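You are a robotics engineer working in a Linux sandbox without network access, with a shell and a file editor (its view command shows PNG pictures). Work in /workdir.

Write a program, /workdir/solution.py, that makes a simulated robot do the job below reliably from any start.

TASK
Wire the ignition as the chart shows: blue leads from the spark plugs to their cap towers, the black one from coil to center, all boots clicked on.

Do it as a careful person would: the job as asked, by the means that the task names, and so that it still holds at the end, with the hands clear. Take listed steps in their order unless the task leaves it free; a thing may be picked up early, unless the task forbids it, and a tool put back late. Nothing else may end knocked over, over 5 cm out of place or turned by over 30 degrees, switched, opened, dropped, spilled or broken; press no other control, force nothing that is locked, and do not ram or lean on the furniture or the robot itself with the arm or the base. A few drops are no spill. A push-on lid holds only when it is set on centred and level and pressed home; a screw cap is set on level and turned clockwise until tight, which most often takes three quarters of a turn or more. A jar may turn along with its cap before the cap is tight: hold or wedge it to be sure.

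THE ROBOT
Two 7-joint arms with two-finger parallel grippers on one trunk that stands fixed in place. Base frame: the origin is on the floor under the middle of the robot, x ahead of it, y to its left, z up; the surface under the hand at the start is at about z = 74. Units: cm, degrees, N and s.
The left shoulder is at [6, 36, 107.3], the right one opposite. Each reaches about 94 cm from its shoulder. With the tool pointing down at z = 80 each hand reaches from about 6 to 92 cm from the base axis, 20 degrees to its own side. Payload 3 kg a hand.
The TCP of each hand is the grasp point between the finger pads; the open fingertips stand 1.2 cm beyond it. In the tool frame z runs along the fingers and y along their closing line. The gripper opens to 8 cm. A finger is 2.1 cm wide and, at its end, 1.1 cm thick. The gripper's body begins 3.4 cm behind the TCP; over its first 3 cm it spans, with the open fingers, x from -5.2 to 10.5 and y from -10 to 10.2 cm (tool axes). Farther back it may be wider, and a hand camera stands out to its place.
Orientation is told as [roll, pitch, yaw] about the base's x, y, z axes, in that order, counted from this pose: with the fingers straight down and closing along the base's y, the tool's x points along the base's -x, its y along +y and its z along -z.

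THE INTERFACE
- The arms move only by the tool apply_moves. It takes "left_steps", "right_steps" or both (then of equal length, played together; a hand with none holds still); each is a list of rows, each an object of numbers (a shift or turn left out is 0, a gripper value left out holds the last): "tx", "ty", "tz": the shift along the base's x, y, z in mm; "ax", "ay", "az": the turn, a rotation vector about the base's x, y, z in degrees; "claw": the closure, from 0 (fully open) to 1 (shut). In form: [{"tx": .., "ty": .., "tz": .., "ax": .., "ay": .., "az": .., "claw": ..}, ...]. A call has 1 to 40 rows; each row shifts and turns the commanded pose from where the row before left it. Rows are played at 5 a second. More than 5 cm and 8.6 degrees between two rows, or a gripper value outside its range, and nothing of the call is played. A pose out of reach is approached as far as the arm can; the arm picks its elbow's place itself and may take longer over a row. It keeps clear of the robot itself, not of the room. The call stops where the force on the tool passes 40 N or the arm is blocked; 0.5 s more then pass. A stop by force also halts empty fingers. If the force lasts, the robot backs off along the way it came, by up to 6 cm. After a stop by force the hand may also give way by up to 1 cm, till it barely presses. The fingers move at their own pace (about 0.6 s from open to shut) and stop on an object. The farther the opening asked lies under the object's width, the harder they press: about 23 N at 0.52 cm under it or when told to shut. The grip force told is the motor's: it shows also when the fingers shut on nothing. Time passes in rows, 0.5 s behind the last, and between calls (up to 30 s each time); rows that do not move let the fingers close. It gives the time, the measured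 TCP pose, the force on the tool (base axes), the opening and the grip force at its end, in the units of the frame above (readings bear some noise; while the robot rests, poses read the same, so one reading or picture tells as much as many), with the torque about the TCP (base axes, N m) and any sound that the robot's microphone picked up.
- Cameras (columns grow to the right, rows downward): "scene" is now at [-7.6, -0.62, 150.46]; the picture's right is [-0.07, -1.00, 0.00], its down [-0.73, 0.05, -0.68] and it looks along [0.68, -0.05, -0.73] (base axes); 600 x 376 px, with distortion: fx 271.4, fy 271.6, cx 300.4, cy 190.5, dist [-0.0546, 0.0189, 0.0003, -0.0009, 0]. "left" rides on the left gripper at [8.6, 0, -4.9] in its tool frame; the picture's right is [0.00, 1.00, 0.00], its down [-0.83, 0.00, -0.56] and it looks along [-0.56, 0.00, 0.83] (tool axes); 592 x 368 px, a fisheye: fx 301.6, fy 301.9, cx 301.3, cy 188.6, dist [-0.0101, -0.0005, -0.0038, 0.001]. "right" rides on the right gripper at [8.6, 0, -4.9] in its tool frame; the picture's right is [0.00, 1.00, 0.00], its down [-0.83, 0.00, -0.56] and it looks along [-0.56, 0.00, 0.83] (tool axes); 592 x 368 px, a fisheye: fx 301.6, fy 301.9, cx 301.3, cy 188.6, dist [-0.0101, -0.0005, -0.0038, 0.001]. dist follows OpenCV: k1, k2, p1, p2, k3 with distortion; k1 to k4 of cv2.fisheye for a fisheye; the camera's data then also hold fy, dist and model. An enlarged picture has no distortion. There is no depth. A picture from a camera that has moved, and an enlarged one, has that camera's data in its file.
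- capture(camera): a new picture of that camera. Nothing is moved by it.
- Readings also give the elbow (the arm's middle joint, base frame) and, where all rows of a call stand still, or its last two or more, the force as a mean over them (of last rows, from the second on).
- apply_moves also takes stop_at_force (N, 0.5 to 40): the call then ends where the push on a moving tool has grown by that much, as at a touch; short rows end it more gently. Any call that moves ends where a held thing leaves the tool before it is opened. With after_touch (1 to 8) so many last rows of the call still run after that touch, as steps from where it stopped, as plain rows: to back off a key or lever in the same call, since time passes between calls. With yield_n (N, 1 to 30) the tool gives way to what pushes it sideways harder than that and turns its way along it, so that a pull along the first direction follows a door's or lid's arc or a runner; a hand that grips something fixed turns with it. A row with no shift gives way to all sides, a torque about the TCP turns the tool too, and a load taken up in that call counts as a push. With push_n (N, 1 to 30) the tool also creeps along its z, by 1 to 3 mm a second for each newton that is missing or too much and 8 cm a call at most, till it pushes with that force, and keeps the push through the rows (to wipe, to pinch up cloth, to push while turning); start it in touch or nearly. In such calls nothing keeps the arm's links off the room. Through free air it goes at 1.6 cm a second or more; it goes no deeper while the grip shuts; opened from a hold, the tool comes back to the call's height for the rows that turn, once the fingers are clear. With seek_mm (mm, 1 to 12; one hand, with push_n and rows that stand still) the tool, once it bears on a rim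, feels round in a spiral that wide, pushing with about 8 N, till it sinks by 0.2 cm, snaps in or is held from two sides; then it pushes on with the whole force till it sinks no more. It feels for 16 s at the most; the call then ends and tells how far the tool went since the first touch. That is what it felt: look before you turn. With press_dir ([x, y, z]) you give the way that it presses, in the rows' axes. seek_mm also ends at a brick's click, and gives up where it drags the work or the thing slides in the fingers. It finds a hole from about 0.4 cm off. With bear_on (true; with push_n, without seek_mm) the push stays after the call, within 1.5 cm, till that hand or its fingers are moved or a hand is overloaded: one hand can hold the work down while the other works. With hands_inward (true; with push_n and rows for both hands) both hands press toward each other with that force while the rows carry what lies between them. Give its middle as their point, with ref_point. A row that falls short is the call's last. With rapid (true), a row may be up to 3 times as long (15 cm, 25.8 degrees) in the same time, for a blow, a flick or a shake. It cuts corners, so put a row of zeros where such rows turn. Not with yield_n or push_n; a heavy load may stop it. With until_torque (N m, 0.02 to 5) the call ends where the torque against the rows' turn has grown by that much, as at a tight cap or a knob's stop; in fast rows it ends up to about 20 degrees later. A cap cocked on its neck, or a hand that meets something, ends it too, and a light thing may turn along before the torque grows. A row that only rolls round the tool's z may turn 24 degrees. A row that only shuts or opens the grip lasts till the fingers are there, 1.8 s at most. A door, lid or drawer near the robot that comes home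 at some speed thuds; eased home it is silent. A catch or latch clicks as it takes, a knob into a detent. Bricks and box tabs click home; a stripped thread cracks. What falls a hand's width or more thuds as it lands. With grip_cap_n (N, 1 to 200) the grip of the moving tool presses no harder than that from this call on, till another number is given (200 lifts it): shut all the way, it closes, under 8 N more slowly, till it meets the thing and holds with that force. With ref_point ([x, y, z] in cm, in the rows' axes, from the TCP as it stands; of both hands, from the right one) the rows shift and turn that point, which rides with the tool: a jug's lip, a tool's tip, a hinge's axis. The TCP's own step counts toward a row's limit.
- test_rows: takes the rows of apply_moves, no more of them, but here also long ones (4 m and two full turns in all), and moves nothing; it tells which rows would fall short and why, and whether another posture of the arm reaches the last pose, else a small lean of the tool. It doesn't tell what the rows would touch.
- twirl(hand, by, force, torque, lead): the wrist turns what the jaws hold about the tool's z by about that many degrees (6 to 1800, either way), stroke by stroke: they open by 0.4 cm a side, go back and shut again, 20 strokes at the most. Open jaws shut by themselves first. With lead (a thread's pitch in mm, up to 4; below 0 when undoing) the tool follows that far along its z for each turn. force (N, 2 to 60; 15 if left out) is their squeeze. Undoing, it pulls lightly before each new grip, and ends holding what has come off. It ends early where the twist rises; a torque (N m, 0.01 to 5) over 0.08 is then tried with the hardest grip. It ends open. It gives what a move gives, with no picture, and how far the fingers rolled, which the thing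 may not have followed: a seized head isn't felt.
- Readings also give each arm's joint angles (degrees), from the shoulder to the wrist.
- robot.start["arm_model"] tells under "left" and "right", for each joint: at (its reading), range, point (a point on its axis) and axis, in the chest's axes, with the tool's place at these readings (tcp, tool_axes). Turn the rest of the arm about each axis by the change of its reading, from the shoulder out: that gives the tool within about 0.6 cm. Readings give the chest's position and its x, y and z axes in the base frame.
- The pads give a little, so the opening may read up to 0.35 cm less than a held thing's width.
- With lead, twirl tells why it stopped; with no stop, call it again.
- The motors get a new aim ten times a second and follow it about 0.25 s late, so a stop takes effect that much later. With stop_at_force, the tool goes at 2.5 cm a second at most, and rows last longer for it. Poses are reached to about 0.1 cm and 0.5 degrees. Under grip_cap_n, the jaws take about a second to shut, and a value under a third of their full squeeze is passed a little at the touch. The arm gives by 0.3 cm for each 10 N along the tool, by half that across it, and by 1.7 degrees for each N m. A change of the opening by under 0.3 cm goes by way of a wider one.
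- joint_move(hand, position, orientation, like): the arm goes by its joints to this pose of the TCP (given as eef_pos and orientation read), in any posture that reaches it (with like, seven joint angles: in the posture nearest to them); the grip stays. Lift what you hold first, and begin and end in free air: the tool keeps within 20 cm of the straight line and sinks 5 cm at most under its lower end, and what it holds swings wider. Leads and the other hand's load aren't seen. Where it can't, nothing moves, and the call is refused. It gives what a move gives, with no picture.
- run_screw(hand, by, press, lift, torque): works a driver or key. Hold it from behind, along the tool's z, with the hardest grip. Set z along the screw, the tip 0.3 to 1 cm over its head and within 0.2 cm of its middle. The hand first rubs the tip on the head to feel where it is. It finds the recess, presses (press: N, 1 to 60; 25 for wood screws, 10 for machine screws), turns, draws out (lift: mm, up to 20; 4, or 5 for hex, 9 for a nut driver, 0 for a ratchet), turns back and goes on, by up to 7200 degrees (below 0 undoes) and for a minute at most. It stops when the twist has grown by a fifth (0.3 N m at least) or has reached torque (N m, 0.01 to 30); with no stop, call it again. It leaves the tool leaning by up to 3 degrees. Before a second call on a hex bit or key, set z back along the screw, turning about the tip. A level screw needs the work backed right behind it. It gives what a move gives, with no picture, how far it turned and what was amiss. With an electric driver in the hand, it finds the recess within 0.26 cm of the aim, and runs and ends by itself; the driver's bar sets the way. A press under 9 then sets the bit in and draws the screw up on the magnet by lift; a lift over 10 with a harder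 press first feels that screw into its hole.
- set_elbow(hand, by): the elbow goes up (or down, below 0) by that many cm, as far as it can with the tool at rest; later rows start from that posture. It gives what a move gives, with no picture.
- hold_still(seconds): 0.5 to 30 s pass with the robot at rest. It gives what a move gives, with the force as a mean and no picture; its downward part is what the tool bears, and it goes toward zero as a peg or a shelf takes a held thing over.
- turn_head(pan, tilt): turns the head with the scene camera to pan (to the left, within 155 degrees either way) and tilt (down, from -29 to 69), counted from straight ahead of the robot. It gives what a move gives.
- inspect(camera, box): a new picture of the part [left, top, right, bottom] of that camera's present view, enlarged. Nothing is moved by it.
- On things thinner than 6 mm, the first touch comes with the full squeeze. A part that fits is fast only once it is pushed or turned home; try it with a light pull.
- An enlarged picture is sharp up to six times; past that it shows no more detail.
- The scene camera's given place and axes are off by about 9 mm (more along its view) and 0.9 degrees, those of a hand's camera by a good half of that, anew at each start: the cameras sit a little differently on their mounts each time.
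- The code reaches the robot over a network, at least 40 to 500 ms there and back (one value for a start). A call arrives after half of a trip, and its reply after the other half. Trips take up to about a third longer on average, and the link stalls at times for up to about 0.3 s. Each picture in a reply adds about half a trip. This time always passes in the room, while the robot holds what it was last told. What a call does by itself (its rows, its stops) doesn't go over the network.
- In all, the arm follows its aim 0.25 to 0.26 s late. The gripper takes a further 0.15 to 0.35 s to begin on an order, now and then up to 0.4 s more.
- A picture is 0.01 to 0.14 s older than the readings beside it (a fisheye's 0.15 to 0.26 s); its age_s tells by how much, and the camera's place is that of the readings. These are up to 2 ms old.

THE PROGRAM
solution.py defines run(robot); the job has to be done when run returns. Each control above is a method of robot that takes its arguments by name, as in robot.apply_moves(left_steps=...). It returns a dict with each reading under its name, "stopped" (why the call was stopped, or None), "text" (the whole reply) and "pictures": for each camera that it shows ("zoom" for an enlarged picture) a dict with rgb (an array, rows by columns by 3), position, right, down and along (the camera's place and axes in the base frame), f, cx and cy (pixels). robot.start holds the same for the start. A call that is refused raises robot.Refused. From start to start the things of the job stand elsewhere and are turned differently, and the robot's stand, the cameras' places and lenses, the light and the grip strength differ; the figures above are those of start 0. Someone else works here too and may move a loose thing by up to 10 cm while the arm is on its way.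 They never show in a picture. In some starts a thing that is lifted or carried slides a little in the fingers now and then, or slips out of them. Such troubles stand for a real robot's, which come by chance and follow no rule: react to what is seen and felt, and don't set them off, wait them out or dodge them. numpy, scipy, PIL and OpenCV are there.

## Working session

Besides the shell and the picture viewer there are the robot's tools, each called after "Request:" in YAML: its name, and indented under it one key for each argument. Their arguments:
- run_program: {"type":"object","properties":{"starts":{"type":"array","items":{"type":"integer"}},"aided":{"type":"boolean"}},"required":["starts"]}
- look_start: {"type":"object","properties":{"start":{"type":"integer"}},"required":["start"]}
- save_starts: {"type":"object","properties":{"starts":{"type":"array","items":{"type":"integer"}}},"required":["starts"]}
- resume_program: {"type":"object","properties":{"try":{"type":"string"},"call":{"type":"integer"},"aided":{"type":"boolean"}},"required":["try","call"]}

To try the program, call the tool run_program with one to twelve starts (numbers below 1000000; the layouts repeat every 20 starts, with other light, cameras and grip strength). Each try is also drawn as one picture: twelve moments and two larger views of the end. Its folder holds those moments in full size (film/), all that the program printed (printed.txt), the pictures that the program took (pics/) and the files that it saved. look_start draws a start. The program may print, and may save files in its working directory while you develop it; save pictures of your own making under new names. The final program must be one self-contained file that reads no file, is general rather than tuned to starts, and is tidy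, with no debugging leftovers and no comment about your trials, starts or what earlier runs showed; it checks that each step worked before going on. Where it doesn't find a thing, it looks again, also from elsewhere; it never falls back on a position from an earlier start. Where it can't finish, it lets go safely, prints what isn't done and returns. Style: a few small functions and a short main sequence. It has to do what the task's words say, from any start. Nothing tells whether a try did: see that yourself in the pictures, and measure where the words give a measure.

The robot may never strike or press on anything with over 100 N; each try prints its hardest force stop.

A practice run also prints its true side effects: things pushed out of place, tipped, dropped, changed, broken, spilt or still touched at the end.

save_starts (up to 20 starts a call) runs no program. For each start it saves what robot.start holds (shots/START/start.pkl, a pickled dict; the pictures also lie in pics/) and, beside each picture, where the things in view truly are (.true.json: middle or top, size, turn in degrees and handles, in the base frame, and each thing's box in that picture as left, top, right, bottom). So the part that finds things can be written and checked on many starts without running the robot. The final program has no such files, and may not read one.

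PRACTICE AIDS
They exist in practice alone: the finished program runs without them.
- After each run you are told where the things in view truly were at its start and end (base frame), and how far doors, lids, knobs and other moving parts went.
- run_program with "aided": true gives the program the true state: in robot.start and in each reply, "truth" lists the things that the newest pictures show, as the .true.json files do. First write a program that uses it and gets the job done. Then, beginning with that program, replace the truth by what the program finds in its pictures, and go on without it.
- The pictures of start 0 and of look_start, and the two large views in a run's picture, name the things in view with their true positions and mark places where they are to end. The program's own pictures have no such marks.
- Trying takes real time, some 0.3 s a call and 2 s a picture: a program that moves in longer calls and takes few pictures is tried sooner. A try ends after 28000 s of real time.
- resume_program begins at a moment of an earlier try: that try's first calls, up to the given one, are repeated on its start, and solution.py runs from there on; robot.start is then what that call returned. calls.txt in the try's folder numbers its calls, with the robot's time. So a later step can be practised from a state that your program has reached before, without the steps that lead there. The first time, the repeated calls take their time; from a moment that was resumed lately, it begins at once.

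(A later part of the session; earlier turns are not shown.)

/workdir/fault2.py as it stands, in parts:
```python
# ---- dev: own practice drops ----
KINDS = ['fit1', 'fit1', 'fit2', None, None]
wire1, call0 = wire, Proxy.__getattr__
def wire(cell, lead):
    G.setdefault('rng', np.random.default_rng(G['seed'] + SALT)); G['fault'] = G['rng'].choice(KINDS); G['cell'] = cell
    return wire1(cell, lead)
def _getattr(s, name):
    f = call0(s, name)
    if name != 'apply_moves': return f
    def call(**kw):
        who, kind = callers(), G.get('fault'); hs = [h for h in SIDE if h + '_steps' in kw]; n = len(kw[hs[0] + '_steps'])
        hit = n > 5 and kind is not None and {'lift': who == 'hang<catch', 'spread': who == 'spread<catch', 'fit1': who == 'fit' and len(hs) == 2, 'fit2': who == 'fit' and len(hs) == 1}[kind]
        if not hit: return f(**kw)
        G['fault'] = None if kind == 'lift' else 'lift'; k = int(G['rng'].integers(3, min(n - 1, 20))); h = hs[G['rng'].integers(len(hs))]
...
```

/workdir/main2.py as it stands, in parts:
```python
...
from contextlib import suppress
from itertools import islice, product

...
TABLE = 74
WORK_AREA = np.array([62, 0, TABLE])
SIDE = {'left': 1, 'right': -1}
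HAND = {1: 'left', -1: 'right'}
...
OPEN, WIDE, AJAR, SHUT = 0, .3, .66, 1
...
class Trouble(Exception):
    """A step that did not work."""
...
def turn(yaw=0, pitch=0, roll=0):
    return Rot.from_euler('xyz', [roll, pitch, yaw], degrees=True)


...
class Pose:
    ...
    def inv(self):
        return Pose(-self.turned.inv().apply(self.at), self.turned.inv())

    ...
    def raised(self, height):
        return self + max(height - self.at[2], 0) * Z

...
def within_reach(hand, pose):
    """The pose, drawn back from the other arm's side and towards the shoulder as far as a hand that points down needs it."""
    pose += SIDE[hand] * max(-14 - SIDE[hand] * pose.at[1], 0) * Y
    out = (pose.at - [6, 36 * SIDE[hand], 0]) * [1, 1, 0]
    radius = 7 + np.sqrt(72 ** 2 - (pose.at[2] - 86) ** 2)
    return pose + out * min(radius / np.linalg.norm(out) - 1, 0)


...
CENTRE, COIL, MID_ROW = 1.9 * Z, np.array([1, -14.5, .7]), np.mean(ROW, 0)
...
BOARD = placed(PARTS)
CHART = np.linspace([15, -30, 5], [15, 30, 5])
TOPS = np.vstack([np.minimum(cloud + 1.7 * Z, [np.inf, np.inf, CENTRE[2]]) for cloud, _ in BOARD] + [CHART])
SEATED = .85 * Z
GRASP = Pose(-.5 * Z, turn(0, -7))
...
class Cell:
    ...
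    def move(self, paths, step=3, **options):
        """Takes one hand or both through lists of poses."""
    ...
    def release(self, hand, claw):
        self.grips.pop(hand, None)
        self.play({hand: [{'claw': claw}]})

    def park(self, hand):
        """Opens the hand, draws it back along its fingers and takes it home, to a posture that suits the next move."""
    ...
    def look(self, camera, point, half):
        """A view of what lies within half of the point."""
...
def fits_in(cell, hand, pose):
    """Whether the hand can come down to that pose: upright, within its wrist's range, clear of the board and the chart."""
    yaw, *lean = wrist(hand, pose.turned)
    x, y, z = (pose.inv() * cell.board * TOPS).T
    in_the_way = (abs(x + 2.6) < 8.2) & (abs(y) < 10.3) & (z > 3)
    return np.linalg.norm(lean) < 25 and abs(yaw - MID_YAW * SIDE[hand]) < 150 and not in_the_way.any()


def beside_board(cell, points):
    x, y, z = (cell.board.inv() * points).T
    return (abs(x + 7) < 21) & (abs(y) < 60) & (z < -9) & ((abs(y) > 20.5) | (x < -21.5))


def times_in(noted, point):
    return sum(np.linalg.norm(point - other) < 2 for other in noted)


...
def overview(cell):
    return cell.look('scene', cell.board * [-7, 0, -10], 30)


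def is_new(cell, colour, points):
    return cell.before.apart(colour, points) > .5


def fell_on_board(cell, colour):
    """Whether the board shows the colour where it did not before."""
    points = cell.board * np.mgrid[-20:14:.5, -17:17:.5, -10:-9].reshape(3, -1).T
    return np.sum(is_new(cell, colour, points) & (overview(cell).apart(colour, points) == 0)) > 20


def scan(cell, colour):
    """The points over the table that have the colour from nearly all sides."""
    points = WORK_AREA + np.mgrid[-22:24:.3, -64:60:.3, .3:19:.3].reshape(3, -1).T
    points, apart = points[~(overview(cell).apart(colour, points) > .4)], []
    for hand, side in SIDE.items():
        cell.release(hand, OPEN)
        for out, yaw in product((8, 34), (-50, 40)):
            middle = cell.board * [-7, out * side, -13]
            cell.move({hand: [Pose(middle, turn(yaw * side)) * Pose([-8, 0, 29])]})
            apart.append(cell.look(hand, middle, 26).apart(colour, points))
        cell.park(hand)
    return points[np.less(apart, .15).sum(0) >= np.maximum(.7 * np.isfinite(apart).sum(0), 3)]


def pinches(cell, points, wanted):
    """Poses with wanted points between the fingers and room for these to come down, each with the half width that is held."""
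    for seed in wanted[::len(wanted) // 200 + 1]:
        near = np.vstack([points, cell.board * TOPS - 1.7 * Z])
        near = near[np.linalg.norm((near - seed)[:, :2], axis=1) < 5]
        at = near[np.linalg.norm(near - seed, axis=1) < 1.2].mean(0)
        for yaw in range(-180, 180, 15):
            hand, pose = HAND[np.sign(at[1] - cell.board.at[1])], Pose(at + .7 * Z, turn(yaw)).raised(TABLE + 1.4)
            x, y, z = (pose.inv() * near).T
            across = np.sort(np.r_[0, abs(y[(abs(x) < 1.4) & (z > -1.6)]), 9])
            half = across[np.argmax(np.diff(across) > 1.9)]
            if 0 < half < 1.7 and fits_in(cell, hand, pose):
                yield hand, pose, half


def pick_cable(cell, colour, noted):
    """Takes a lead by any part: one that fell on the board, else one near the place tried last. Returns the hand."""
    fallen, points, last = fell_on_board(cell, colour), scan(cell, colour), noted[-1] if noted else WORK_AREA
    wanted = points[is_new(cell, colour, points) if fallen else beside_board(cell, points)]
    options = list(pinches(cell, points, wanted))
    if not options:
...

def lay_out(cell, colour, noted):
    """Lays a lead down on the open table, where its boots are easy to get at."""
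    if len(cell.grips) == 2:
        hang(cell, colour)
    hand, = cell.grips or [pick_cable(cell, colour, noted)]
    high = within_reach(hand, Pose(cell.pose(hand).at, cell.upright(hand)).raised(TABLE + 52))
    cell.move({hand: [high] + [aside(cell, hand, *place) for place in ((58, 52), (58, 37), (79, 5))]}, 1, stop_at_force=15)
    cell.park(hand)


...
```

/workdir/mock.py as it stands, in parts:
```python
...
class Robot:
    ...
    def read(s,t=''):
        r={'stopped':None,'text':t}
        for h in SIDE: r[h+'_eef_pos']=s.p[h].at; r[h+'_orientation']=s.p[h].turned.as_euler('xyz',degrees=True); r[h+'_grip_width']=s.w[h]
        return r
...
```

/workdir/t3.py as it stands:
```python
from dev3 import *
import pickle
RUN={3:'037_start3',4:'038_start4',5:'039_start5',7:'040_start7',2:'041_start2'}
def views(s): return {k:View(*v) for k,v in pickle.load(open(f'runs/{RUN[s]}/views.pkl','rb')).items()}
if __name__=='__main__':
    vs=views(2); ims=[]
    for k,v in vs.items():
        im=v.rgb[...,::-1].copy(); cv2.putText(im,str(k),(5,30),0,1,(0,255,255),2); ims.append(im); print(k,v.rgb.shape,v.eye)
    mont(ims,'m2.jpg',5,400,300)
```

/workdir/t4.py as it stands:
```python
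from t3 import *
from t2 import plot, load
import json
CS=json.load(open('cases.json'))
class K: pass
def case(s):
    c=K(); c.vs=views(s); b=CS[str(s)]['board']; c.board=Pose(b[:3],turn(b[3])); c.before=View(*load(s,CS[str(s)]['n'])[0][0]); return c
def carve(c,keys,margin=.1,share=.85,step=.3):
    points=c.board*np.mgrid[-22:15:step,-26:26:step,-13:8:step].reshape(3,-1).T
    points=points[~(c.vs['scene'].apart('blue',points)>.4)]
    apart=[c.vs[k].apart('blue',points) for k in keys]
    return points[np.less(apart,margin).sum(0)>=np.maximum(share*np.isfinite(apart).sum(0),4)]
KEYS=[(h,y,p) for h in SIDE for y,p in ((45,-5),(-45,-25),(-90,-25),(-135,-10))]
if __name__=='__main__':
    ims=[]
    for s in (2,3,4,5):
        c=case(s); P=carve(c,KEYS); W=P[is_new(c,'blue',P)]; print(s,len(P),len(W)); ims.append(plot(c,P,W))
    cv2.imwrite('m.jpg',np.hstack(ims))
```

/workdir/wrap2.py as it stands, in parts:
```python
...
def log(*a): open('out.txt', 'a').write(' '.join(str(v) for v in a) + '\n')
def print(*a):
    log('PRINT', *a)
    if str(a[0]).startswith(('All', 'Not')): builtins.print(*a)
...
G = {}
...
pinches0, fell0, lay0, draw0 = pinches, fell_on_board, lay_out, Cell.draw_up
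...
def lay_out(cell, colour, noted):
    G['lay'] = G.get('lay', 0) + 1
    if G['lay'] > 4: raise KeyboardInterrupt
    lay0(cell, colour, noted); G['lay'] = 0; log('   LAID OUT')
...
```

View /workdir/m.jpg

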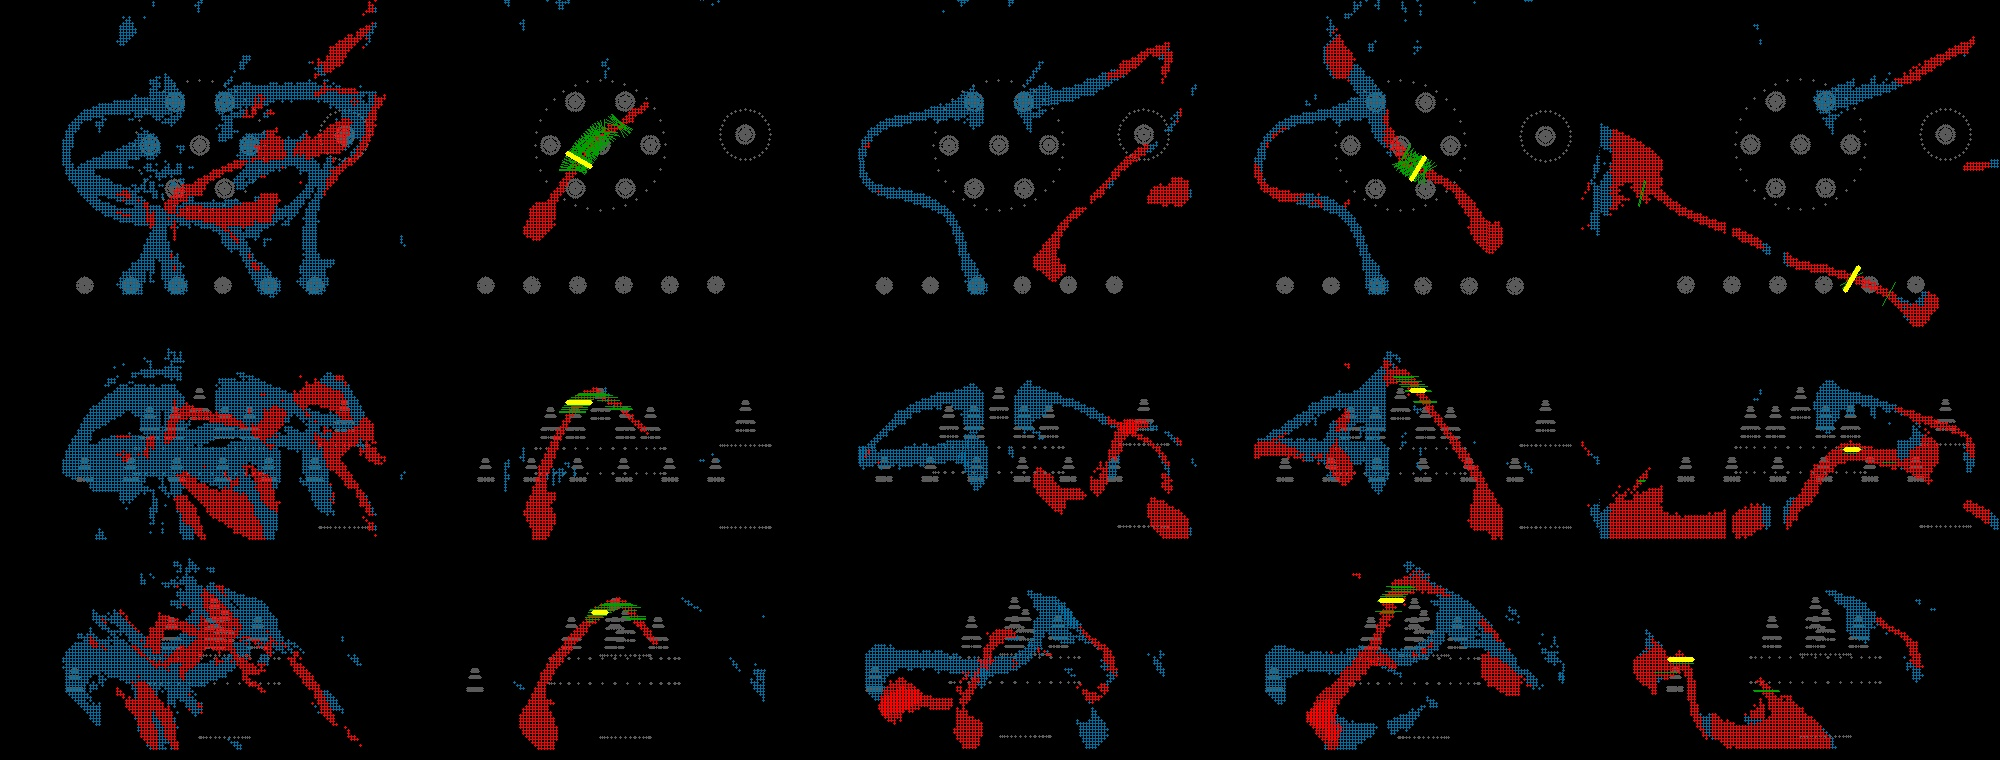

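View /workdir/m2.jpg

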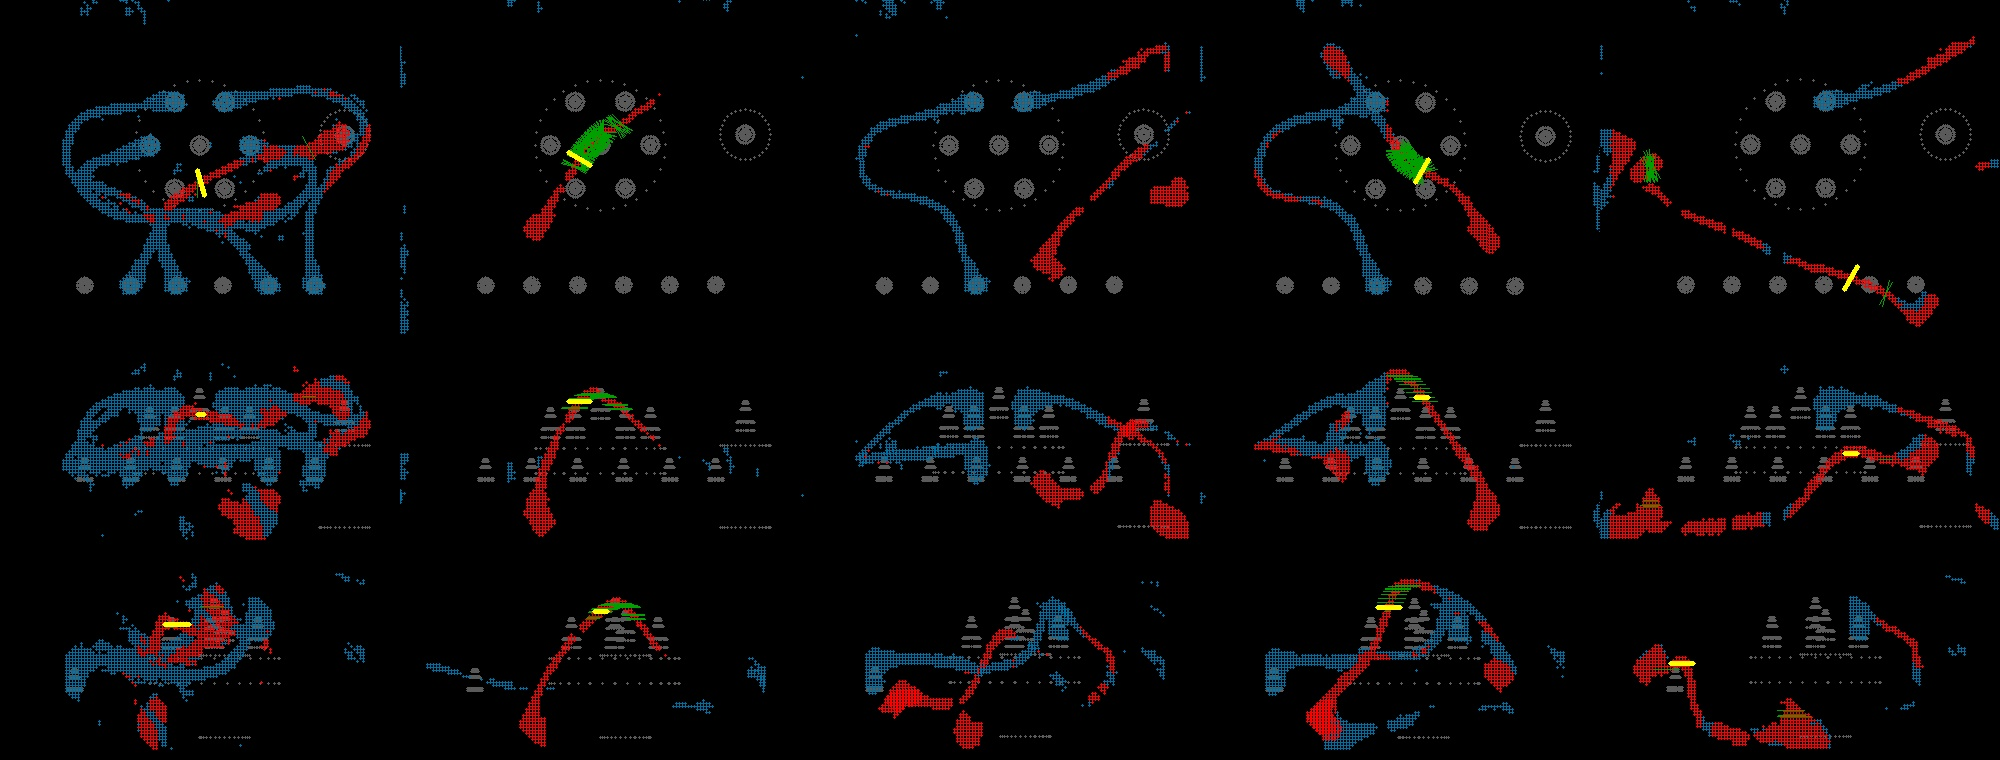

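```bash
cd /workdir && grep -h FELL runs/036_start*/out.txt | awk '{print $3}' | sort -n | uniq -c | tr '\n' ';'; echo; python3 - <<'E'
s=open('main2.py').read()
a=s.index('def scan(cell'); b=s.index('def lay_out(')
new='''def scan(cell, colour, out):
    """The points that have the colour from nearly all sides, round the places so far to the left and right of the board's middle."""
    points = WORK_AREA + np.mgrid[-22:22:.3, -60:50:.3, .3:21:.3].reshape(3, -1).T
    points, apart = points[~(overview(cell).apart(colour, points) > .4)], []
    for hand, side in SIDE.items():
        middle = cell.board * [-6, out * side - 2, -6]
        cell.release(hand, OPEN)
        for yaw, pitch in ((45, -5), (-45, -25), (-90, -25), (-135, -10)):
            cell.move({hand: [Pose(middle, turn(yaw * side, pitch)) * Pose([-4, 0, 24])]})
            apart.append(cell.look(hand, middle, 22).apart(colour, points))
        cell.park(hand)
    return points[np.less(apart, .1).sum(0) >= np.maximum(.8 * np.isfinite(apart).sum(0), 4)]


def pinches(cell, wanted, others):
    """The ways to get the fingers down round nothing but wanted points."""
    for seed in wanted[::len(wanted) // 300 + 1]:
        mine, rest = (points[np.linalg.norm((points - seed)[:, :2], axis=1) < 5] for points in (wanted, others))
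        bit = mine[np.linalg.norm(mine - seed, axis=1) < 1.2]
        for yaw in range(-180, 180, 15) if len(bit) > 20 else ():
            hand, pose = HAND[np.sign(seed[1] - cell.board.at[1])], Pose(bit.mean(0) + .6 * Z, turn(yaw)).raised(TABLE + 1.4)
            x, y, z = (pose.inv() * np.vstack([mine, rest])).T
            across = np.where((abs(x) < 1.3) & (z > -1.4), abs(y), 9)
            ranked = np.sort(np.r_[0, across, 9])
            half = ranked[np.argmax(np.diff(ranked) > 1.7)]
            if 0 < half < 1.7 and np.mean(np.flatnonzero(across <= half) < len(mine)) > .9 and fits_in(cell, hand, pose):
                yield Pinch(hand, pose, half, bit.mean(0))


def pick_cable(cell, colour, noted):
    """Takes a lead by any part: one that fell on the board, else one near the place tried last. Returns the hand."""
    fallen = fell_on_board(cell, colour)
    points, aim = scan(cell, colour, 0 if fallen else 32), cell.board.at if fallen or not noted else noted[-1]
    loose = novelty(cell, colour, points) > .5 if fallen else beside_board(cell, points)
    options = sorted(pinches(cell, points[loose], np.vstack([points[~loose], cell.board * SOLID])),
                     key=lambda o: o.half + np.linalg.norm(o.at - aim) / 20 + abs(o.pose.yaw()) / 900)
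    if not options:
        raise Trouble(f'no {colour} cable lies in the open')
'''
print(s[a:b])
E
```

```text
      7 0;      1 23;      1 24;      1 54;      1 57;      5 109;      8 110;      3 114;      7 115;      1 116;      7 119;      1 120;      3 137;      4 138;      3 150;      4 151;      4 163;      2 164;      4 165;      3 166;      3 167;      1 266;      3 267;      1 269;      1 292;      1 293;      1 294;
def scan(cell, colour):
    """The points over the table that have the colour from nearly all sides."""
    points = WORK_AREA + np.mgrid[-22:24:.3, -64:60:.3, .3:19:.3].reshape(3, -1).T
    points, apart = points[~(overview(cell).apart(colour, points) > .4)], []
    for hand, side in SIDE.items():
        cell.release(hand, OPEN)
        for out, yaw in product((8, 34), (-50, 40)):
            middle = cell.board * [-7, out * side, -13]
            cell.move({hand: [Pose(middle, turn(yaw * side)) * Pose([-8, 0, 29])]})
            apart.append(cell.look(hand, middle, 26).apart(colour, points))
        cell.park(hand)
    return points[np.less(apart, .15).sum(0) >= np.maximum(.7 * np.isfinite(apart).sum(0), 3)]


def pinches(cell, points, wanted):
    """Poses with wanted points between the fingers and room for these to come down, each with the half width that is held."""
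    for seed in wanted[::len(wanted) // 200 + 1]:
        near = np.vstack([points, cell.board * TOPS - 1.7 * Z])
        near = near[np.linalg.norm((near - seed)[:, :2], axis=1) < 5]
        at = near[np.linalg.norm(near - seed, axis=1) < 1.2].mean(0)
        for yaw in range(-180, 180, 15):
            hand, pose = HAND[np.sign(at[1] - cell.board.at[1])], Pose(at + .7 * Z, turn(yaw)).raised(TABLE + 1.4)
            x, y, z = (pose.inv() * near).T
            across = np.sort(np.r_[0, abs(y[(abs(x) < 1.4) & (z > -1.6)]), 9])
            half = across[np.argmax(np.diff(across) > 1.9)]
            if 0 < half < 1.7 and fits_in(cell, hand, pose):
                yield hand, pose, half


def pick_cable(cell, colour, noted):
    """Takes a lead by any part: one that fell on the board, else one near the place tried last. Returns the hand."""
    fallen, points, last = fell_on_board(cell, colour), scan(cell, colour), noted[-1] if noted else WORK_AREA
    wanted = points[is_new(cell, colour, points) if fallen else beside_board(cell, points)]
    options = list(pinches(cell, points, wanted))
    if not options:
        raise Trouble(f'no {colour} cable lies in the open')
    options.sort(key=lambda o: o[2] + np.linalg.norm(o[1].at - last) / 30 + abs(o[1].yaw()) / 900)
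    hand, pose, half = min(options, key=lambda o: times_in(noted, o[1].at))
    noted.append(pose.at)
    cell.release(hand, min(1 - (half + .5) / 4, AJAR))
    cell.move({hand: [pose.raised(TABLE + 26), pose + 6 * Z]})
    cell.move({hand: [pose]}, 1, stop_at_force=10)
    cell.play({hand: [{'claw': SHUT}, {}]})
    if cell.now[hand + '_grip_width'] < .2:
        raise Trouble('the hand missed the cable')
    cell.draw_up(hand)
    over = wanted.mean(0)[:2] if fallen else [cell.board.at[0] + 6, pose.at[1]]
    lift = [pose + 9 * Z] + [Pose([*over, TABLE + height], pose.turned) for height in (28, 37)]
    cell.move({hand: [within_reach(hand, pose) for pose in lift]}, 1, stop_at_force=8)
    return hand
```

```bash
cd /workdir && grep -E "FELL [0-9]+ (23|24|54|57) " -B3 runs/036_start*/out.txt | cut -c1-170; python3 - <<'E'
s=open('main2.py').read()
a=s.index('def is_new(cell'); b=s.index('def lay_out(')
new='''def fell_on_board(cell, colour):
    """Whether the board shows the colour where it did not before this lead was taken."""
    points = cell.board * np.mgrid[-20:14:.5, -17:17:.5, -10:-9].reshape(3, -1).T
    return np.sum((cell.before.apart(colour, points) > .5) & (overview(cell).apart(colour, points) == 0)) > 20


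def scan(cell, colour, out):
    """The points that have the colour from nearly all sides. Each hand circles a place that far out from the board's middle."""
    points = WORK_AREA + np.mgrid[-22:22:.3, -62:50:.3, .3:21:.3].reshape(3, -1).T
    points, apart = points[~(overview(cell).apart(colour, points) > .4)], []
    for hand, side in SIDE.items():
        middle = cell.board * [-6, out * side - 2, -6]
        cell.release(hand, OPEN)
        for yaw, pitch in ((45, -5), (-45, -25), (-90, -25), (-135, -10)):
            cell.move({hand: [Pose(middle, turn(yaw * side, pitch)) * Pose([-4, 0, 24])]})
            apart.append(cell.look(hand, middle, 22).apart(colour, points))
        cell.park(hand)
    return points[np.less(apart, .1).sum(0) >= np.maximum(.8 * np.isfinite(apart).sum(0), 4)]


def pinches(cell, loose, others):
    """The ways to get the fingers down round nothing but loose points: the hand, its pose and half the width it takes."""
    for seed in loose[::len(loose) // 300 + 1]:
        mine, rest = (points[np.linalg.norm((points - seed)[:, :2], axis=1) < 5] for points in (loose, others))
        hand, bit = HAND[np.sign(seed[1] - cell.board.at[1])], mine[np.linalg.norm(mine - seed, axis=1) < 1.2]
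        for yaw in range(-180, 180, 15) if len(bit) > 20 else ():
            pose = Pose(bit.mean(0) + .6 * Z, turn(yaw)).raised(TABLE + 1.4)
            x, y, z = (pose.inv() * np.vstack([mine, rest])).T
            across = np.where((abs(x) < 1.3) & (z > -1.4), abs(y), 9)
            ranked = np.sort(np.r_[0, across, 9])
            half = ranked[np.argmax(np.diff(ranked) > 1.7)]
            held = across <= half
            if half < 1.7 and held[len(mine):].sum() < .1 * held.sum() and fits_in(cell, hand, pose):
                yield hand, pose, half


def choose_pinch(cell, colour, noted, options):
    """Prefers a place not tried yet, then one where there was no lead before, a narrow one, and one near the last try."""
    if not options:
        raise Trouble(f'no {colour} cable lies in the open')
    newness = np.fmin(cell.before.apart(colour, np.array([pose.at - .6 * Z for _, pose, _ in options])), 2)
    last = noted[-1] if noted else WORK_AREA
    costs = [3 * times_in(noted, pose.at) + half + np.linalg.norm(pose.at - last) / 30 + abs(pose.yaw()) / 900
             for _, pose, half in options]
    return options[np.argmin(costs - newness)]


def pick_cable(cell, colour, noted):
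    """Takes a lead by any part, off the board if it fell there, else off the table. Returns the hand that holds it."""
    fallen = fell_on_board(cell, colour)
    points = scan(cell, colour, 0 if fallen else 32)
    loose = cell.before.apart(colour, points) > .5 if fallen else beside_board(cell, points)
    options = list(pinches(cell, points[loose], np.vstack([points[~loose], cell.board * SOLID])))
    hand, pose, half = choose_pinch(cell, colour, noted, options)
    noted.append(pose.at)
    cell.release(hand, 1 - (half + .5) / 4)
    cell.move({hand: [pose.raised(TABLE + 26), pose + 6 * Z]})
    cell.move({hand: [pose]}, 1, stop_at_force=10)
    cell.play({hand: [{'claw': SHUT}, {}]})
    if cell.now[hand + '_grip_width'] < .2:
        raise Trouble('the hand missed the cable')
    cell.draw_up(hand)
    over = points[loose].mean(0)[:2] if fallen else [cell.board.at[0] + 6, pose.at[1]]
    lift = [pose + 9 * Z] + [Pose([*over, TABLE + height], pose.turned) for height in (28, 37)]
    cell.move({hand: [within_reach(hand, pose) for pose in lift]}, 1, stop_at_force=8)
    return hand


'''
s=s[:a]+new+s[b:]
s=s.replace('from itertools import islice, product','from itertools import islice')
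s=s.replace('''CHART = np.linspace([15, -30, 5], [15, 30, 5])
TOPS = np.vstack([np.minimum(cloud + 1.7 * Z, [np.inf, np.inf, CENTRE[2]]) for cloud, _ in BOARD] + [CHART])
''','''SOLID = np.vstack([cloud for cloud, _ in BOARD])
CHART = np.linspace([15, -30, 5], [15, 30, 5])
TOPS = np.vstack([np.minimum(SOLID + 1.7 * Z, [np.inf, np.inf, CENTRE[2]]), CHART])  # allows for the boots
''')
open('main2.py','w').write(s)
w=open('wrap2.py').read()
w=w.replace('''def pinches(cell, points, wanted):
    t = time.time(); ps = list(pinches0(cell, points, wanted));''','''def pinches(cell, wanted, points):
    t = time.time(); ps = list(pinches0(cell, wanted, points));''')
w=w.replace("is_new(cell, colour, points) &","(cell.before.apart(colour, points) > .5) &")
open('wrap2.py','w').write(w)
E
cat > t6.py <<'E'
from t4 import *
import main2, time
class F:
    def __init__(s,c): s.board,s.before,s.vs,s.it=c.board,c.before,c.vs,iter([c.vs[k] for k in KEYS]); s.now={'left_grip_width':.7,'right_grip_width':.7}; s.moves=[]
    def look(s,cam,p,h): return s.vs['scene'] if cam=='scene' else next(s.it)
    def release(s,*a): s.moves.append(a)
    def move(s,p,*a,**k): s.moves.append({h:[(q.at.round(1).tolist(),round(q.yaw())) for q in v] for h,v in p.items()})
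    def park(s,*a): pass
    def play(s,*a): pass
    def draw_up(s,*a): pass
for s in (2,3,4,5,7):
    c=F(case(s)); t=time.time()
    try: print(s,pick_cable(c,'blue',[np.array([47,21,76.])]),c.moves[-4:],'%.1fs'%(time.time()-t))
    except Trouble as e: print(s,e)
E
python3 t6.py; wc -l main2.py; awk 'length>130' main2.py
```

```text
runs/036_start1/out.txt-#200 256.7 release<park<park_empty ('r', [64.44, -22.23, 111.99], [0, 0, 8], [-1, 0, 0], 2.68, 0)
runs/036_start1/out.txt-#201 258.2 park<park_empty ('r', [51.88, -34.03, 105.13], [0, 0, 0], [0, 0, 0], 2.68, 0)
runs/036_start1/out.txt-#202 259.1 park<park_empty ('r', [52.03, -34.03, 105.03], [0, 0, 0], [-1, -1, 0], 2.68, 0)
runs/036_start1/out.txt:   FELL 205 57 before 129
runs/036_start1/out.txt:   FELL 208 54 before 129
--
runs/036_start5/out.txt-#117 143.8 release<park<park_empty ('r', [58.87, -35.76, 131.21], [0, -6, 96], [0, 1, 0], 2.69, 0)
runs/036_start5/out.txt-#118 146.9 park<park_empty ('r', [51.89, -33.97, 104.95], [0, 0, 0], [0, 1, 0], 2.69, 0)
runs/036_start5/out.txt-#119 147.8 park<park_empty ('r', [52.01, -33.97, 104.95], [0, 0, 0], [0, 0, 0], 2.69, 0)
runs/036_start5/out.txt:   FELL 122 23 before 64
runs/036_start5/out.txt:   FELL 125 24 before 64
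2 right [('right', np.float64(0.5554999999999914)), {'right': [([65.6, -4.8, 100.0], -90), ([65.6, -4.8, 93.3], -90)]}, {'right': [([65.6, -4.8, 87.3], -90)]}, {'right': [([65.6, -4.8, 96.3], -90), ([66.5, -12.5, 102.0], -90), ([66.5, -12.5, 111.0], -90)]}] 3.0s
3 left [('left', np.float64(0.765729818724024)), {'left': [([67.3, -2.4, 100.0], -30), ([67.3, -2.4, 93.8], -30)]}, {'left': [([67.3, -2.4, 87.8], -30)]}, {'left': [([67.3, -2.4, 96.8], -30), ([63.9, -0.6, 102.0], -30), ([63.9, -0.6, 111.0], -30)]}] 2.9s
4 no blue cable lies in the open
5 right [('right', np.float64(0.7764555817806045)), {'right': [([67.0, -7.0, 100.0], 60), ([67.0, -7.0, 95.4], 60)]}, {'right': [([67.0, -7.0, 89.4], 60)]}, {'right': [([67.0, -7.0, 98.4], 60), ([65.1, -23.3, 102.0], 60), ([65.1, -23.3, 111.0], 60)]}] 3.3s
7 left [('left', np.float64(0.7505373036761931)), {'left': [([56.4, 25.1, 100.0], 75), ([56.4, 25.1, 81.4], 75)]}, {'left': [([56.4, 25.1, 75.4], 75)]}, {'left': [([56.4, 25.1, 84.4], 75), ([64.0, 12.2, 102.0], 75), ([64.0, 12.2, 111.0], 75)]}] 3.1s
814 main2.py
```

```bash
cd /workdir && for r in runs/035_* runs/036_*; do echo $r $(stat -c %y $r/calls.txt | cut -c12-19) $(stat -c %y $r/pics/000_scene.png | cut -c12-19) $(tail -1 $r/calls.txt); done; head -1 runs/036_start1/out.txt | cut -c1-80
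```

```text
runs/035_start4001 00:00:00 00:00:00 560 848.8 s inspect
runs/035_start4102 00:00:00 00:00:00 566 900.7 s joint_move
runs/035_start4203 00:00:00 00:00:00 728 1107.3 s joint_move
runs/035_start4304 00:00:00 00:00:00 615 1106.5 s joint_move
runs/035_start4405 00:00:00 00:00:00 558 890.7 s inspect
runs/035_start4507 00:00:00 00:00:00 565 982.8 s joint_move
runs/035_start4608 00:00:00 00:00:00 558 1083.8 s inspect
runs/035_start4709 00:00:00 00:00:00 565 865.7 s joint_move
runs/035_start4811 00:00:00 00:00:00 565 974.2 s joint_move
runs/035_start4914 00:00:00 00:00:00 565 1060.9 s joint_move
runs/035_start5018 00:00:00 00:00:00 558 1057.9 s inspect
runs/035_start5120 00:00:00 00:00:00 566 918.2 s joint_move
runs/036_start1 00:00:00 00:00:00 1324 1965.2 s joint_move
runs/036_start2 00:00:00 00:00:00 899 1401.3 s inspect
runs/036_start3 00:00:00 00:00:00 355 529.4 s inspect
runs/036_start4 00:00:00 00:00:00 493 775.8 s joint_move
runs/036_start5 00:00:00 00:00:00 574 745.0 s joint_move
runs/036_start7 00:00:00 00:00:00 607 848.4 s joint_move
runs/036_start8 00:00:00 00:00:00 353 560.8 s inspect
runs/036_start9 00:00:00 00:00:00 471 571.9 s inspect
#1 1.3 release<park<park_empty ('l', [58.56, 13.03, 110.98], [0, 0, 0], [-1, 1, 
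```

```bash
cd /workdir && python3 - <<'E'
f=open('fault2.py').read()
f=f.replace("KINDS = ['fit1', 'fit1', 'fit2', None, None]","KINDS = ['fit1', 'fit1', 'fit2']")
f=f.replace("""G['fault'] = G['rng'].choice(KINDS); G['cell'] = cell
""","""G['fault'] = G['rng'].choice(KINDS); G['cell'] = cell
    G.setdefault('first', int(G['rng'].integers(0, 6))); G['k'] = G.get('k', -1) + 1
    if G['k'] < G['first']: G['fault'] = None
    if cell.now['time'] > LIMIT: raise KeyboardInterrupt
    if G['k'] == 0 and G['first'] < 3:
        cell.before = overview(cell); log('SIDE TEST')
        try: lay_out(cell, 'blue', [np.array([48, G['rng'].choice([-40, 30]), 76.])])
        except Trouble as t: print('side', t)
""")
open('fault2.py','w').write(f)
w=open('wrap2.py').read()
w=w.replace("if G['lay'] > 4","if G['lay'] > 3")
open('wrap2.py','w').write(w)
E
(cat main2.py wrap2.py fault2.py; echo "SALT = 7"; echo "LIMIT = 1050") > solution.py; python3 -c "import solution" && echo ok; cat mock.py | head -40
```

```text
ok
import main,k4,numpy as np,sys
from main import *
np.set_printoptions(precision=1,suppress=True,linewidth=200)
class Robot:
    class Refused(Exception): pass
    def __init__(s):
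        s.p={'left':Pose([61,17,111.5]),'right':Pose([52.6,-34.5,105.3])}; s.w={h:8. for h in SIDE}
        s.q={'left':np.array([12.8,4.3,6.2,106.7,-.5,69.1,19.2]),'right':np.array([1.9,-12.6,0,135.6,0,57.1,1.9])}
        s.start=s.read(); s.n=0; s.rows=0
    def read(s,t=''):
        r={'stopped':None,'text':t}
        for h in SIDE: r[h+'_eef_pos']=s.p[h].at; r[h+'_orientation']=s.p[h].turned.as_euler('xyz',degrees=True); r[h+'_grip_width']=s.w[h]
        return r
    def hold_still(s,seconds): return s.read()
    def joint_move(s,hand,position,orientation,like):
        s.p[hand]=Pose(position); s.q[hand]=k4.step(hand,np.array(like,float),s.p[hand].at,turn())[0]; return s.read()
    def apply_moves(s,left_steps=None,right_steps=None,**kw):
        t=''; s.n+=1
        for h,st in (('left',left_steps),('right',right_steps)):
            if not st: continue
            assert 1<=len(st)<=40; s.rows+=len(st)
            if kw.get('stop_at_force')==20: st=st[:6]; t='heard: snap'
            worst=0; m=99; rng=np.array(k4.M[h]['range'])
            for r in st:
                d=np.array([r.get(k,0) for k in('tx','ty','tz')])/10; a=np.array([r.get(k,0) for k in('ax','ay','az')])
                assert np.linalg.norm(d)<=5 and np.linalg.norm(a)<=8.6,r
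                s.p[h]=Pose(s.p[h].at+d,Rot.from_rotvec(a,degrees=True)*s.p[h].turned)
                if 'claw' in r: s.w[h]=max(8*(1-r['claw']),1.75)
                s.q[h],e=k4.step(h,s.q[h],s.p[h].at,s.p[h].turned); worst=max(worst,e)
                mm=np.minimum(s.q[h]-rng[:,0],rng[:,1]-s.q[h])
                if mm.min()<m: m=mm.min(); j=mm.argmin()+1
            if worst>.1 or m<4 or VERB:
                f=sys._getframe(1); names=[]
                while f: names.append(f.f_code.co_name); f=f.f_back
                print('  ',[n for n in names if n not in('do','play','move','carry','run','<module>','wire')],h,s.p[h].at,wrist(h,s.p[h].turned),'err %.2f margin %d j%d'%(worst,m,j),s.q[h].round().astype(int))
        return s.read(t)
VERB=len(sys.argv)>1
TB=Pose([69.5,-5,87.25]); PARKED={'blue':[np.array([47,y,77.2]) for y in(16.5,21.3,26.1,30.9,-33.8,-38.6)],'black':[np.array([47,-29,77.2])]}
class V:
    def __init__(s,point): s.point=point; s.eye=point+[0,0,10]
```

Request:
run_program:
  starts: [10,11,12,13,14,15]

```text
start 10: the program ran to its end; ended at 611 s after 452 calls; force stops 0; side effects: none; picture: runs/042_start10/film.png
truly, at the start (base frame, cm): blue spark lead middle [64.0, 16.5, 75.6]; blue lead boot middle [80.4, 16.5, 76.3], turned -180.0 degrees; blue lead boot middle [47.6, 16.5, 76.3], turned 0.0 degrees; blue spark lead middle [64.0, 21.3, 75.6]; blue lead boot middle [80.4, 21.3, 76.3], turned -180.0 degrees; blue lead boot middle [47.6, 21.3, 76.3], turned 0.0 degrees; blue spark lead middle [64.0, 26.1, 75.6]; blue lead boot middle [80.4, 26.1, 76.3], turned -180.0 degrees; blue lead boot middle [47.6, 26.1, 76.3], turned 0.0 degrees; blue spark lead middle [64.0, 30.9, 75.6]; blue lead boot middle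 [80.4, 30.9, 76.3], turned -180.0 degrees; blue lead boot middle [47.6, 30.9, 76.3], turned 0.0 degrees; blue spark lead middle [64.0, -33.8, 75.6]; blue lead boot middle [80.4, -33.8, 76.3], turned -180.0 degrees; blue lead boot middle [47.6, -33.8, 76.3], turned 0.0 degrees; blue spark lead middle [64.0, -38.6, 75.6]
truly, at the end (base frame, cm): blue spark lead middle [64.0, 16.5, 75.6]; blue lead boot middle [80.4, 16.5, 76.3], turned -180.0 degrees; blue lead boot middle [47.6, 16.5, 76.3], turned 0.0 degrees; blue spark lead middle [66.6, 3.8, 83.8]; blue lead boot middle [73.7, -1.9, 87.1], turned 104.0 degrees; blue lead boot middle [56.1, -2.5, 81.9], turned 19.0 degrees; blue spark lead middle [64.0, 26.1, 75.6]; blue lead boot middle [80.4, 26.1, 76.3], turned -180.0 degrees; blue lead boot middle [47.6, 26.1, 76.3], turned 0.0 degrees; blue spark lead middle [56.3, -10.9, 77.4]; blue lead boot middle [67.0, -15.1, 76.6], turned -178.0 degrees; blue lead boot middle [60.8, -1.3, 77.0], turned -143.0 degrees; blue spark lead middle [64.0, -33.8, 75.6]; blue lead boot middle [80.4, -33.8, 76.3], turned -180.0 degrees; blue lead boot middle [47.6, -33.8, 76.3], turned 0.0 degrees; blue spark lead middle [64.0, -38.6, 75.6]
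gave up

start 11: the program ran to its end; ended at 1204 s after 775 calls; force stops 0; side effects: none; picture: runs/042_start11/film.png
truly, at the start (base frame, cm): blue spark lead middle [64.0, 16.5, 75.6]; blue lead boot middle [80.4, 16.5, 76.3], turned -180.0 degrees; blue lead boot middle [47.6, 16.5, 76.3], turned 0.0 degrees; blue spark lead middle [64.0, 21.3, 75.6]; blue lead boot middle [80.4, 21.3, 76.3], turned -180.0 degrees; blue lead boot middle [47.6, 21.3, 76.3], turned 0.0 degrees; blue spark lead middle [64.0, 26.1, 75.6]; blue lead boot middle [80.4, 26.1, 76.3], turned -180.0 degrees; blue lead boot middle [47.6, 26.1, 76.3], turned 0.0 degrees; blue spark lead middle [64.0, 30.9, 75.6]; blue lead boot middle [80.4, 30.9, 76.3], turned -180.0 degrees; blue lead boot middle [47.6, 30.9, 76.3], turned 0.0 degrees; blue spark lead middle [64.0, -33.8, 75.6]; blue lead boot middle [80.4, -33.8, 76.3], turned -180.0 degrees; blue lead boot middle [47.6, -33.8, 76.3], turned 0.0 degrees; blue spark lead middle [64.0, -38.6, 75.6]
truly, at the end (base frame, cm): blue spark lead middle [63.5, -9.0, 84.1]; blue lead boot middle [56.0, 1.6, 81.9], turned -25.0 degrees; blue lead boot middle [69.3, -10.6, 87.1], turned -105.0 degrees; blue spark lead middle [63.6, -0.7, 83.7]; blue lead boot middle [69.3, 0.6, 87.1], turned 105.0 degrees; blue lead boot middle [56.0, -11.6, 82.0], turned 29.0 degrees; blue spark lead middle [69.3, -17.3, 85.2]; blue lead boot middle [56.1, -16.6, 82.1], turned 0.0 degrees; blue lead boot middle [74.0, -8.1, 87.1], turned -79.0 degrees; blue spark lead middle [67.3, 3.8, 83.4]; blue lead boot middle [73.8, -1.9, 87.1], turned 99.0 degrees; blue lead boot middle [56.1, -2.4, 82.0], turned 26.0 degrees;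 blue spark lead middle [64.1, -33.9, 75.6]; blue lead boot middle [80.5, -33.8, 76.3], turned -180.0 degrees; blue lead boot middle [47.6, -33.8, 76.3], turned -1.0 degrees; blue spark lead middle [64.0, -38.6, 75.6]
gave up

start 12: the program ran to its end; ended at 556 s after 437 calls; force stops 0; side effects: none; picture: runs/042_start12/film.png
truly, at the start (base frame, cm): blue spark lead middle [64.0, 16.5, 75.6]; blue lead boot middle [80.4, 16.5, 76.3], turned -180.0 degrees; blue lead boot middle [47.6, 16.5, 76.3], turned 0.0 degrees; blue spark lead middle [64.0, 21.3, 75.6]; blue lead boot middle [80.4, 21.3, 76.3], turned -180.0 degrees; blue lead boot middle [47.6, 21.3, 76.3], turned 0.0 degrees; blue spark lead middle [64.0, 26.1, 75.6]; blue lead boot middle [80.4, 26.1, 76.3], turned -180.0 degrees; blue lead boot middle [47.6, 26.1, 76.3], turned 0.0 degrees; blue spark lead middle [64.0, 30.9, 75.6]; blue lead boot middle [80.4, 30.9, 76.3], turned -180.0 degrees; blue lead boot middle [47.6, 30.9, 76.3], turned 0.0 degrees; blue spark lead middle [64.0, -33.8, 75.6]; blue lead boot middle [80.4, -33.8, 76.3], turned -180.0 degrees; blue lead boot middle [47.6, -33.8, 76.3], turned 0.0 degrees; blue spark lead middle [64.0, -38.6, 75.6]
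truly, at the end (base frame, cm): blue spark lead middle [64.0, 16.5, 75.6]; blue lead boot middle [80.4, 16.5, 76.3], turned -180.0 degrees; blue lead boot middle [47.6, 16.5, 76.3], turned 0.0 degrees; blue spark lead middle [55.8, -2.2, 79.2]; blue lead boot middle [61.2, -10.9, 76.1], turned 139.0 degrees; blue lead boot middle [64.3, 5.5, 76.2], turned -148.0 degrees; blue spark lead middle [69.2, -17.1, 85.1]; blue lead boot middle [56.2, -16.4, 81.9], turned 6.0 degrees; blue lead boot middle [74.0, -8.1, 87.1], turned -79.0 degrees; blue spark lead middle [63.6, -1.7, 89.3]; blue lead boot middle [73.4, -2.2, 87.3], turned 142.0 degrees; blue lead boot middle [56.1, -2.6, 81.9], turned 12.0 degrees; blue spark lead middle [64.0, -33.9, 75.6]; blue lead boot middle [80.4, -33.8, 76.3], turned -180.0 degrees; blue lead boot middle [47.6, -33.8, 76.3], turned -1.0 degrees; blue spark lead middle [64.0, -38.6, 75.6]
gave up

start 13: the program ran to its end; ended at 1500 s after 716 calls; force stops 0; side effects: none; picture: runs/042_start13/film.png
truly, at the start (base frame, cm): blue spark lead middle [64.0, 16.5, 75.6]; blue lead boot middle [80.4, 16.5, 76.3], turned 180.0 degrees; blue lead boot middle [47.6, 16.5, 76.3], turned 0.0 degrees; blue spark lead middle [64.0, 21.3, 75.6]; blue lead boot middle [80.4, 21.3, 76.3], turned 180.0 degrees; blue lead boot middle [47.6, 21.3, 76.3], turned 0.0 degrees; blue spark lead middle [64.0, 26.1, 75.6]; blue lead boot middle [80.4, 26.1, 76.3], turned 180.0 degrees; blue lead boot middle [47.6, 26.1, 76.3], turned 0.0 degrees; blue spark lead middle [64.0, 30.9, 75.6]; blue lead boot middle [80.4, 30.9, 76.3], turned 180.0 degrees; blue lead boot middle [47.6, 30.9, 76.3], turned 0.0 degrees; blue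 spark lead middle [64.0, -33.8, 75.6]; blue lead boot middle [80.4, -33.8, 76.3], turned 180.0 degrees; blue lead boot middle [47.6, -33.8, 76.3], turned 0.0 degrees; blue spark lead middle [64.0, -38.6, 75.6]
truly, at the end (base frame, cm): blue spark lead middle [76.1, -52.7, 76.6]; blue lead boot middle [74.7, -52.6, 74.8], turned 113.0 degrees; blue lead boot middle [82.6, -60.6, 75.9], turned 95.0 degrees; blue spark lead middle [63.6, -0.7, 84.0]; blue lead boot middle [69.4, 0.6, 87.1], turned 103.0 degrees; blue lead boot middle [56.0, -11.5, 81.9], turned 33.0 degrees; blue spark lead middle [69.1, -17.1, 85.1]; blue lead boot middle [56.1, -16.4, 81.9], turned 7.0 degrees; blue lead boot middle [73.9, -8.1, 87.1], turned -79.0 degrees; blue spark lead middle [67.1, 3.8, 84.7]; blue lead boot middle [73.8, -1.9, 87.3], turned 98.0 degrees; blue lead boot middle [56.1, -2.5, 81.9], turned 23.0 degrees; blue spark lead middle [64.0, -33.8, 75.6]; blue lead boot middle [80.3, -33.7, 76.3], turned 179.0 degrees; blue lead boot middle [47.6, -33.8, 76.3], turned -1.0 degrees; blue spark lead middle [63.4, -8.3, 85.0]
gave up

start 14: the program ran to its end; ended at 407 s after 288 calls; force stops 0; side effects: none; picture: runs/042_start14/film.png
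truly, at the start (base frame, cm): blue spark lead middle [64.0, 16.5, 75.6]; blue lead boot middle [80.4, 16.5, 76.3], turned 180.0 degrees; blue lead boot middle [47.6, 16.5, 76.3], turned 0.0 degrees; blue spark lead middle [64.0, 21.3, 75.6]; blue lead boot middle [80.4, 21.3, 76.3], turned 180.0 degrees; blue lead boot middle [47.6, 21.3, 76.3], turned 0.0 degrees; blue spark lead middle [64.0, 26.1, 75.6]; blue lead boot middle [80.4, 26.1, 76.3], turned 180.0 degrees; blue lead boot middle [47.6, 26.1, 76.3], turned 0.0 degrees; blue spark lead middle [64.0, 30.9, 75.6]; blue lead boot middle [80.4, 30.9, 76.3], turned 180.0 degrees; blue lead boot middle [47.6, 30.9, 76.3], turned 0.0 degrees; blue spark lead middle [64.0, -33.8, 75.6]; blue lead boot middle [80.4, -33.8, 76.3], turned 180.0 degrees; blue lead boot middle [47.6, -33.8, 76.3], turned 0.0 degrees; blue spark lead middle [64.0, -38.6, 75.6]
truly, at the end (base frame, cm): blue spark lead middle [64.0, 16.5, 75.6]; blue lead boot middle [80.4, 16.5, 76.3], turned 180.0 degrees; blue lead boot middle [47.6, 16.5, 76.3], turned 0.0 degrees; blue spark lead middle [64.0, 21.3, 75.6]; blue lead boot middle [80.4, 21.3, 76.3], turned 180.0 degrees; blue lead boot middle [47.6, 21.3, 76.3], turned 0.0 degrees; blue spark lead middle [64.0, 26.1, 75.6]; blue lead boot middle [80.4, 26.1, 76.3], turned 180.0 degrees; blue lead boot middle [47.6, 26.1, 76.3], turned 0.0 degrees; blue spark lead middle [60.7, -4.0, 76.4]; blue lead boot middle [51.5, -10.3, 75.9], turned 57.0 degrees; blue lead boot middle [63.4, -12.8, 76.2], turned 70.0 degrees; blue spark lead middle [64.0, -33.8, 75.6]; blue lead boot middle [80.4, -33.8, 76.3], turned 180.0 degrees; blue lead boot middle [47.6, -33.8, 76.3], turned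 0.0 degrees; blue spark lead middle [64.1, -38.7, 75.5]
gave up

start 15: the program ran to its end; ended at 1056 s after 602 calls; force stops 0; side effects: none; picture: runs/042_start15/film.png
truly, at the start (base frame, cm): blue spark lead middle [64.0, 16.5, 75.6]; blue lead boot middle [80.4, 16.5, 76.3], turned 180.0 degrees; blue lead boot middle [47.6, 16.5, 76.3], turned 0.0 degrees; blue spark lead middle [64.0, 21.3, 75.6]; blue lead boot middle [80.4, 21.3, 76.3], turned 180.0 degrees; blue lead boot middle [47.6, 21.3, 76.3], turned 0.0 degrees; blue spark lead middle [64.0, 26.1, 75.6]; blue lead boot middle [80.4, 26.1, 76.3], turned 180.0 degrees; blue lead boot middle [47.6, 26.1, 76.3], turned 0.0 degrees; blue spark lead middle [64.0, 30.9, 75.6]; blue lead boot middle [80.4, 30.9, 76.3], turned 180.0 degrees; blue lead boot middle [47.6, 30.9, 76.3], turned 0.0 degrees; blue spark lead middle [64.0, -33.8, 75.6]; blue lead boot middle [80.4, -33.8, 76.3], turned 180.0 degrees; blue lead boot middle [47.6, -33.8, 76.3], turned 0.0 degrees; blue spark lead middle [64.0, -38.6, 75.6]
truly, at the end (base frame, cm): blue spark lead middle [63.4, -9.1, 84.2]; blue lead boot middle [56.0, 1.6, 82.0], turned -25.0 degrees; blue lead boot middle [69.3, -10.6, 87.1], turned -105.0 degrees; blue spark lead middle [63.7, -0.5, 83.8]; blue lead boot middle [69.3, 0.6, 87.1], turned 105.0 degrees; blue lead boot middle [56.0, -11.5, 81.9], turned 35.0 degrees; blue spark lead middle [69.1, -17.2, 84.9]; blue lead boot middle [56.1, -16.4, 81.9], turned 6.0 degrees; blue lead boot middle [73.9, -8.2, 87.1], turned -80.0 degrees; blue spark lead middle [67.4, 3.5, 83.6]; blue lead boot middle [73.8, -1.9, 87.1], turned 96.0 degrees; blue lead boot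 middle [56.1, -2.5, 81.9], turned 21.0 degrees; blue spark lead middle [63.0, -14.2, 84.6]; blue lead boot middle [56.0, -7.5, 82.0], turned -21.0 degrees; blue lead boot middle [65.0, -8.1, 87.1], turned -105.0 degrees; blue spark lead middle [65.6, 7.8, 84.8]
gave up
```

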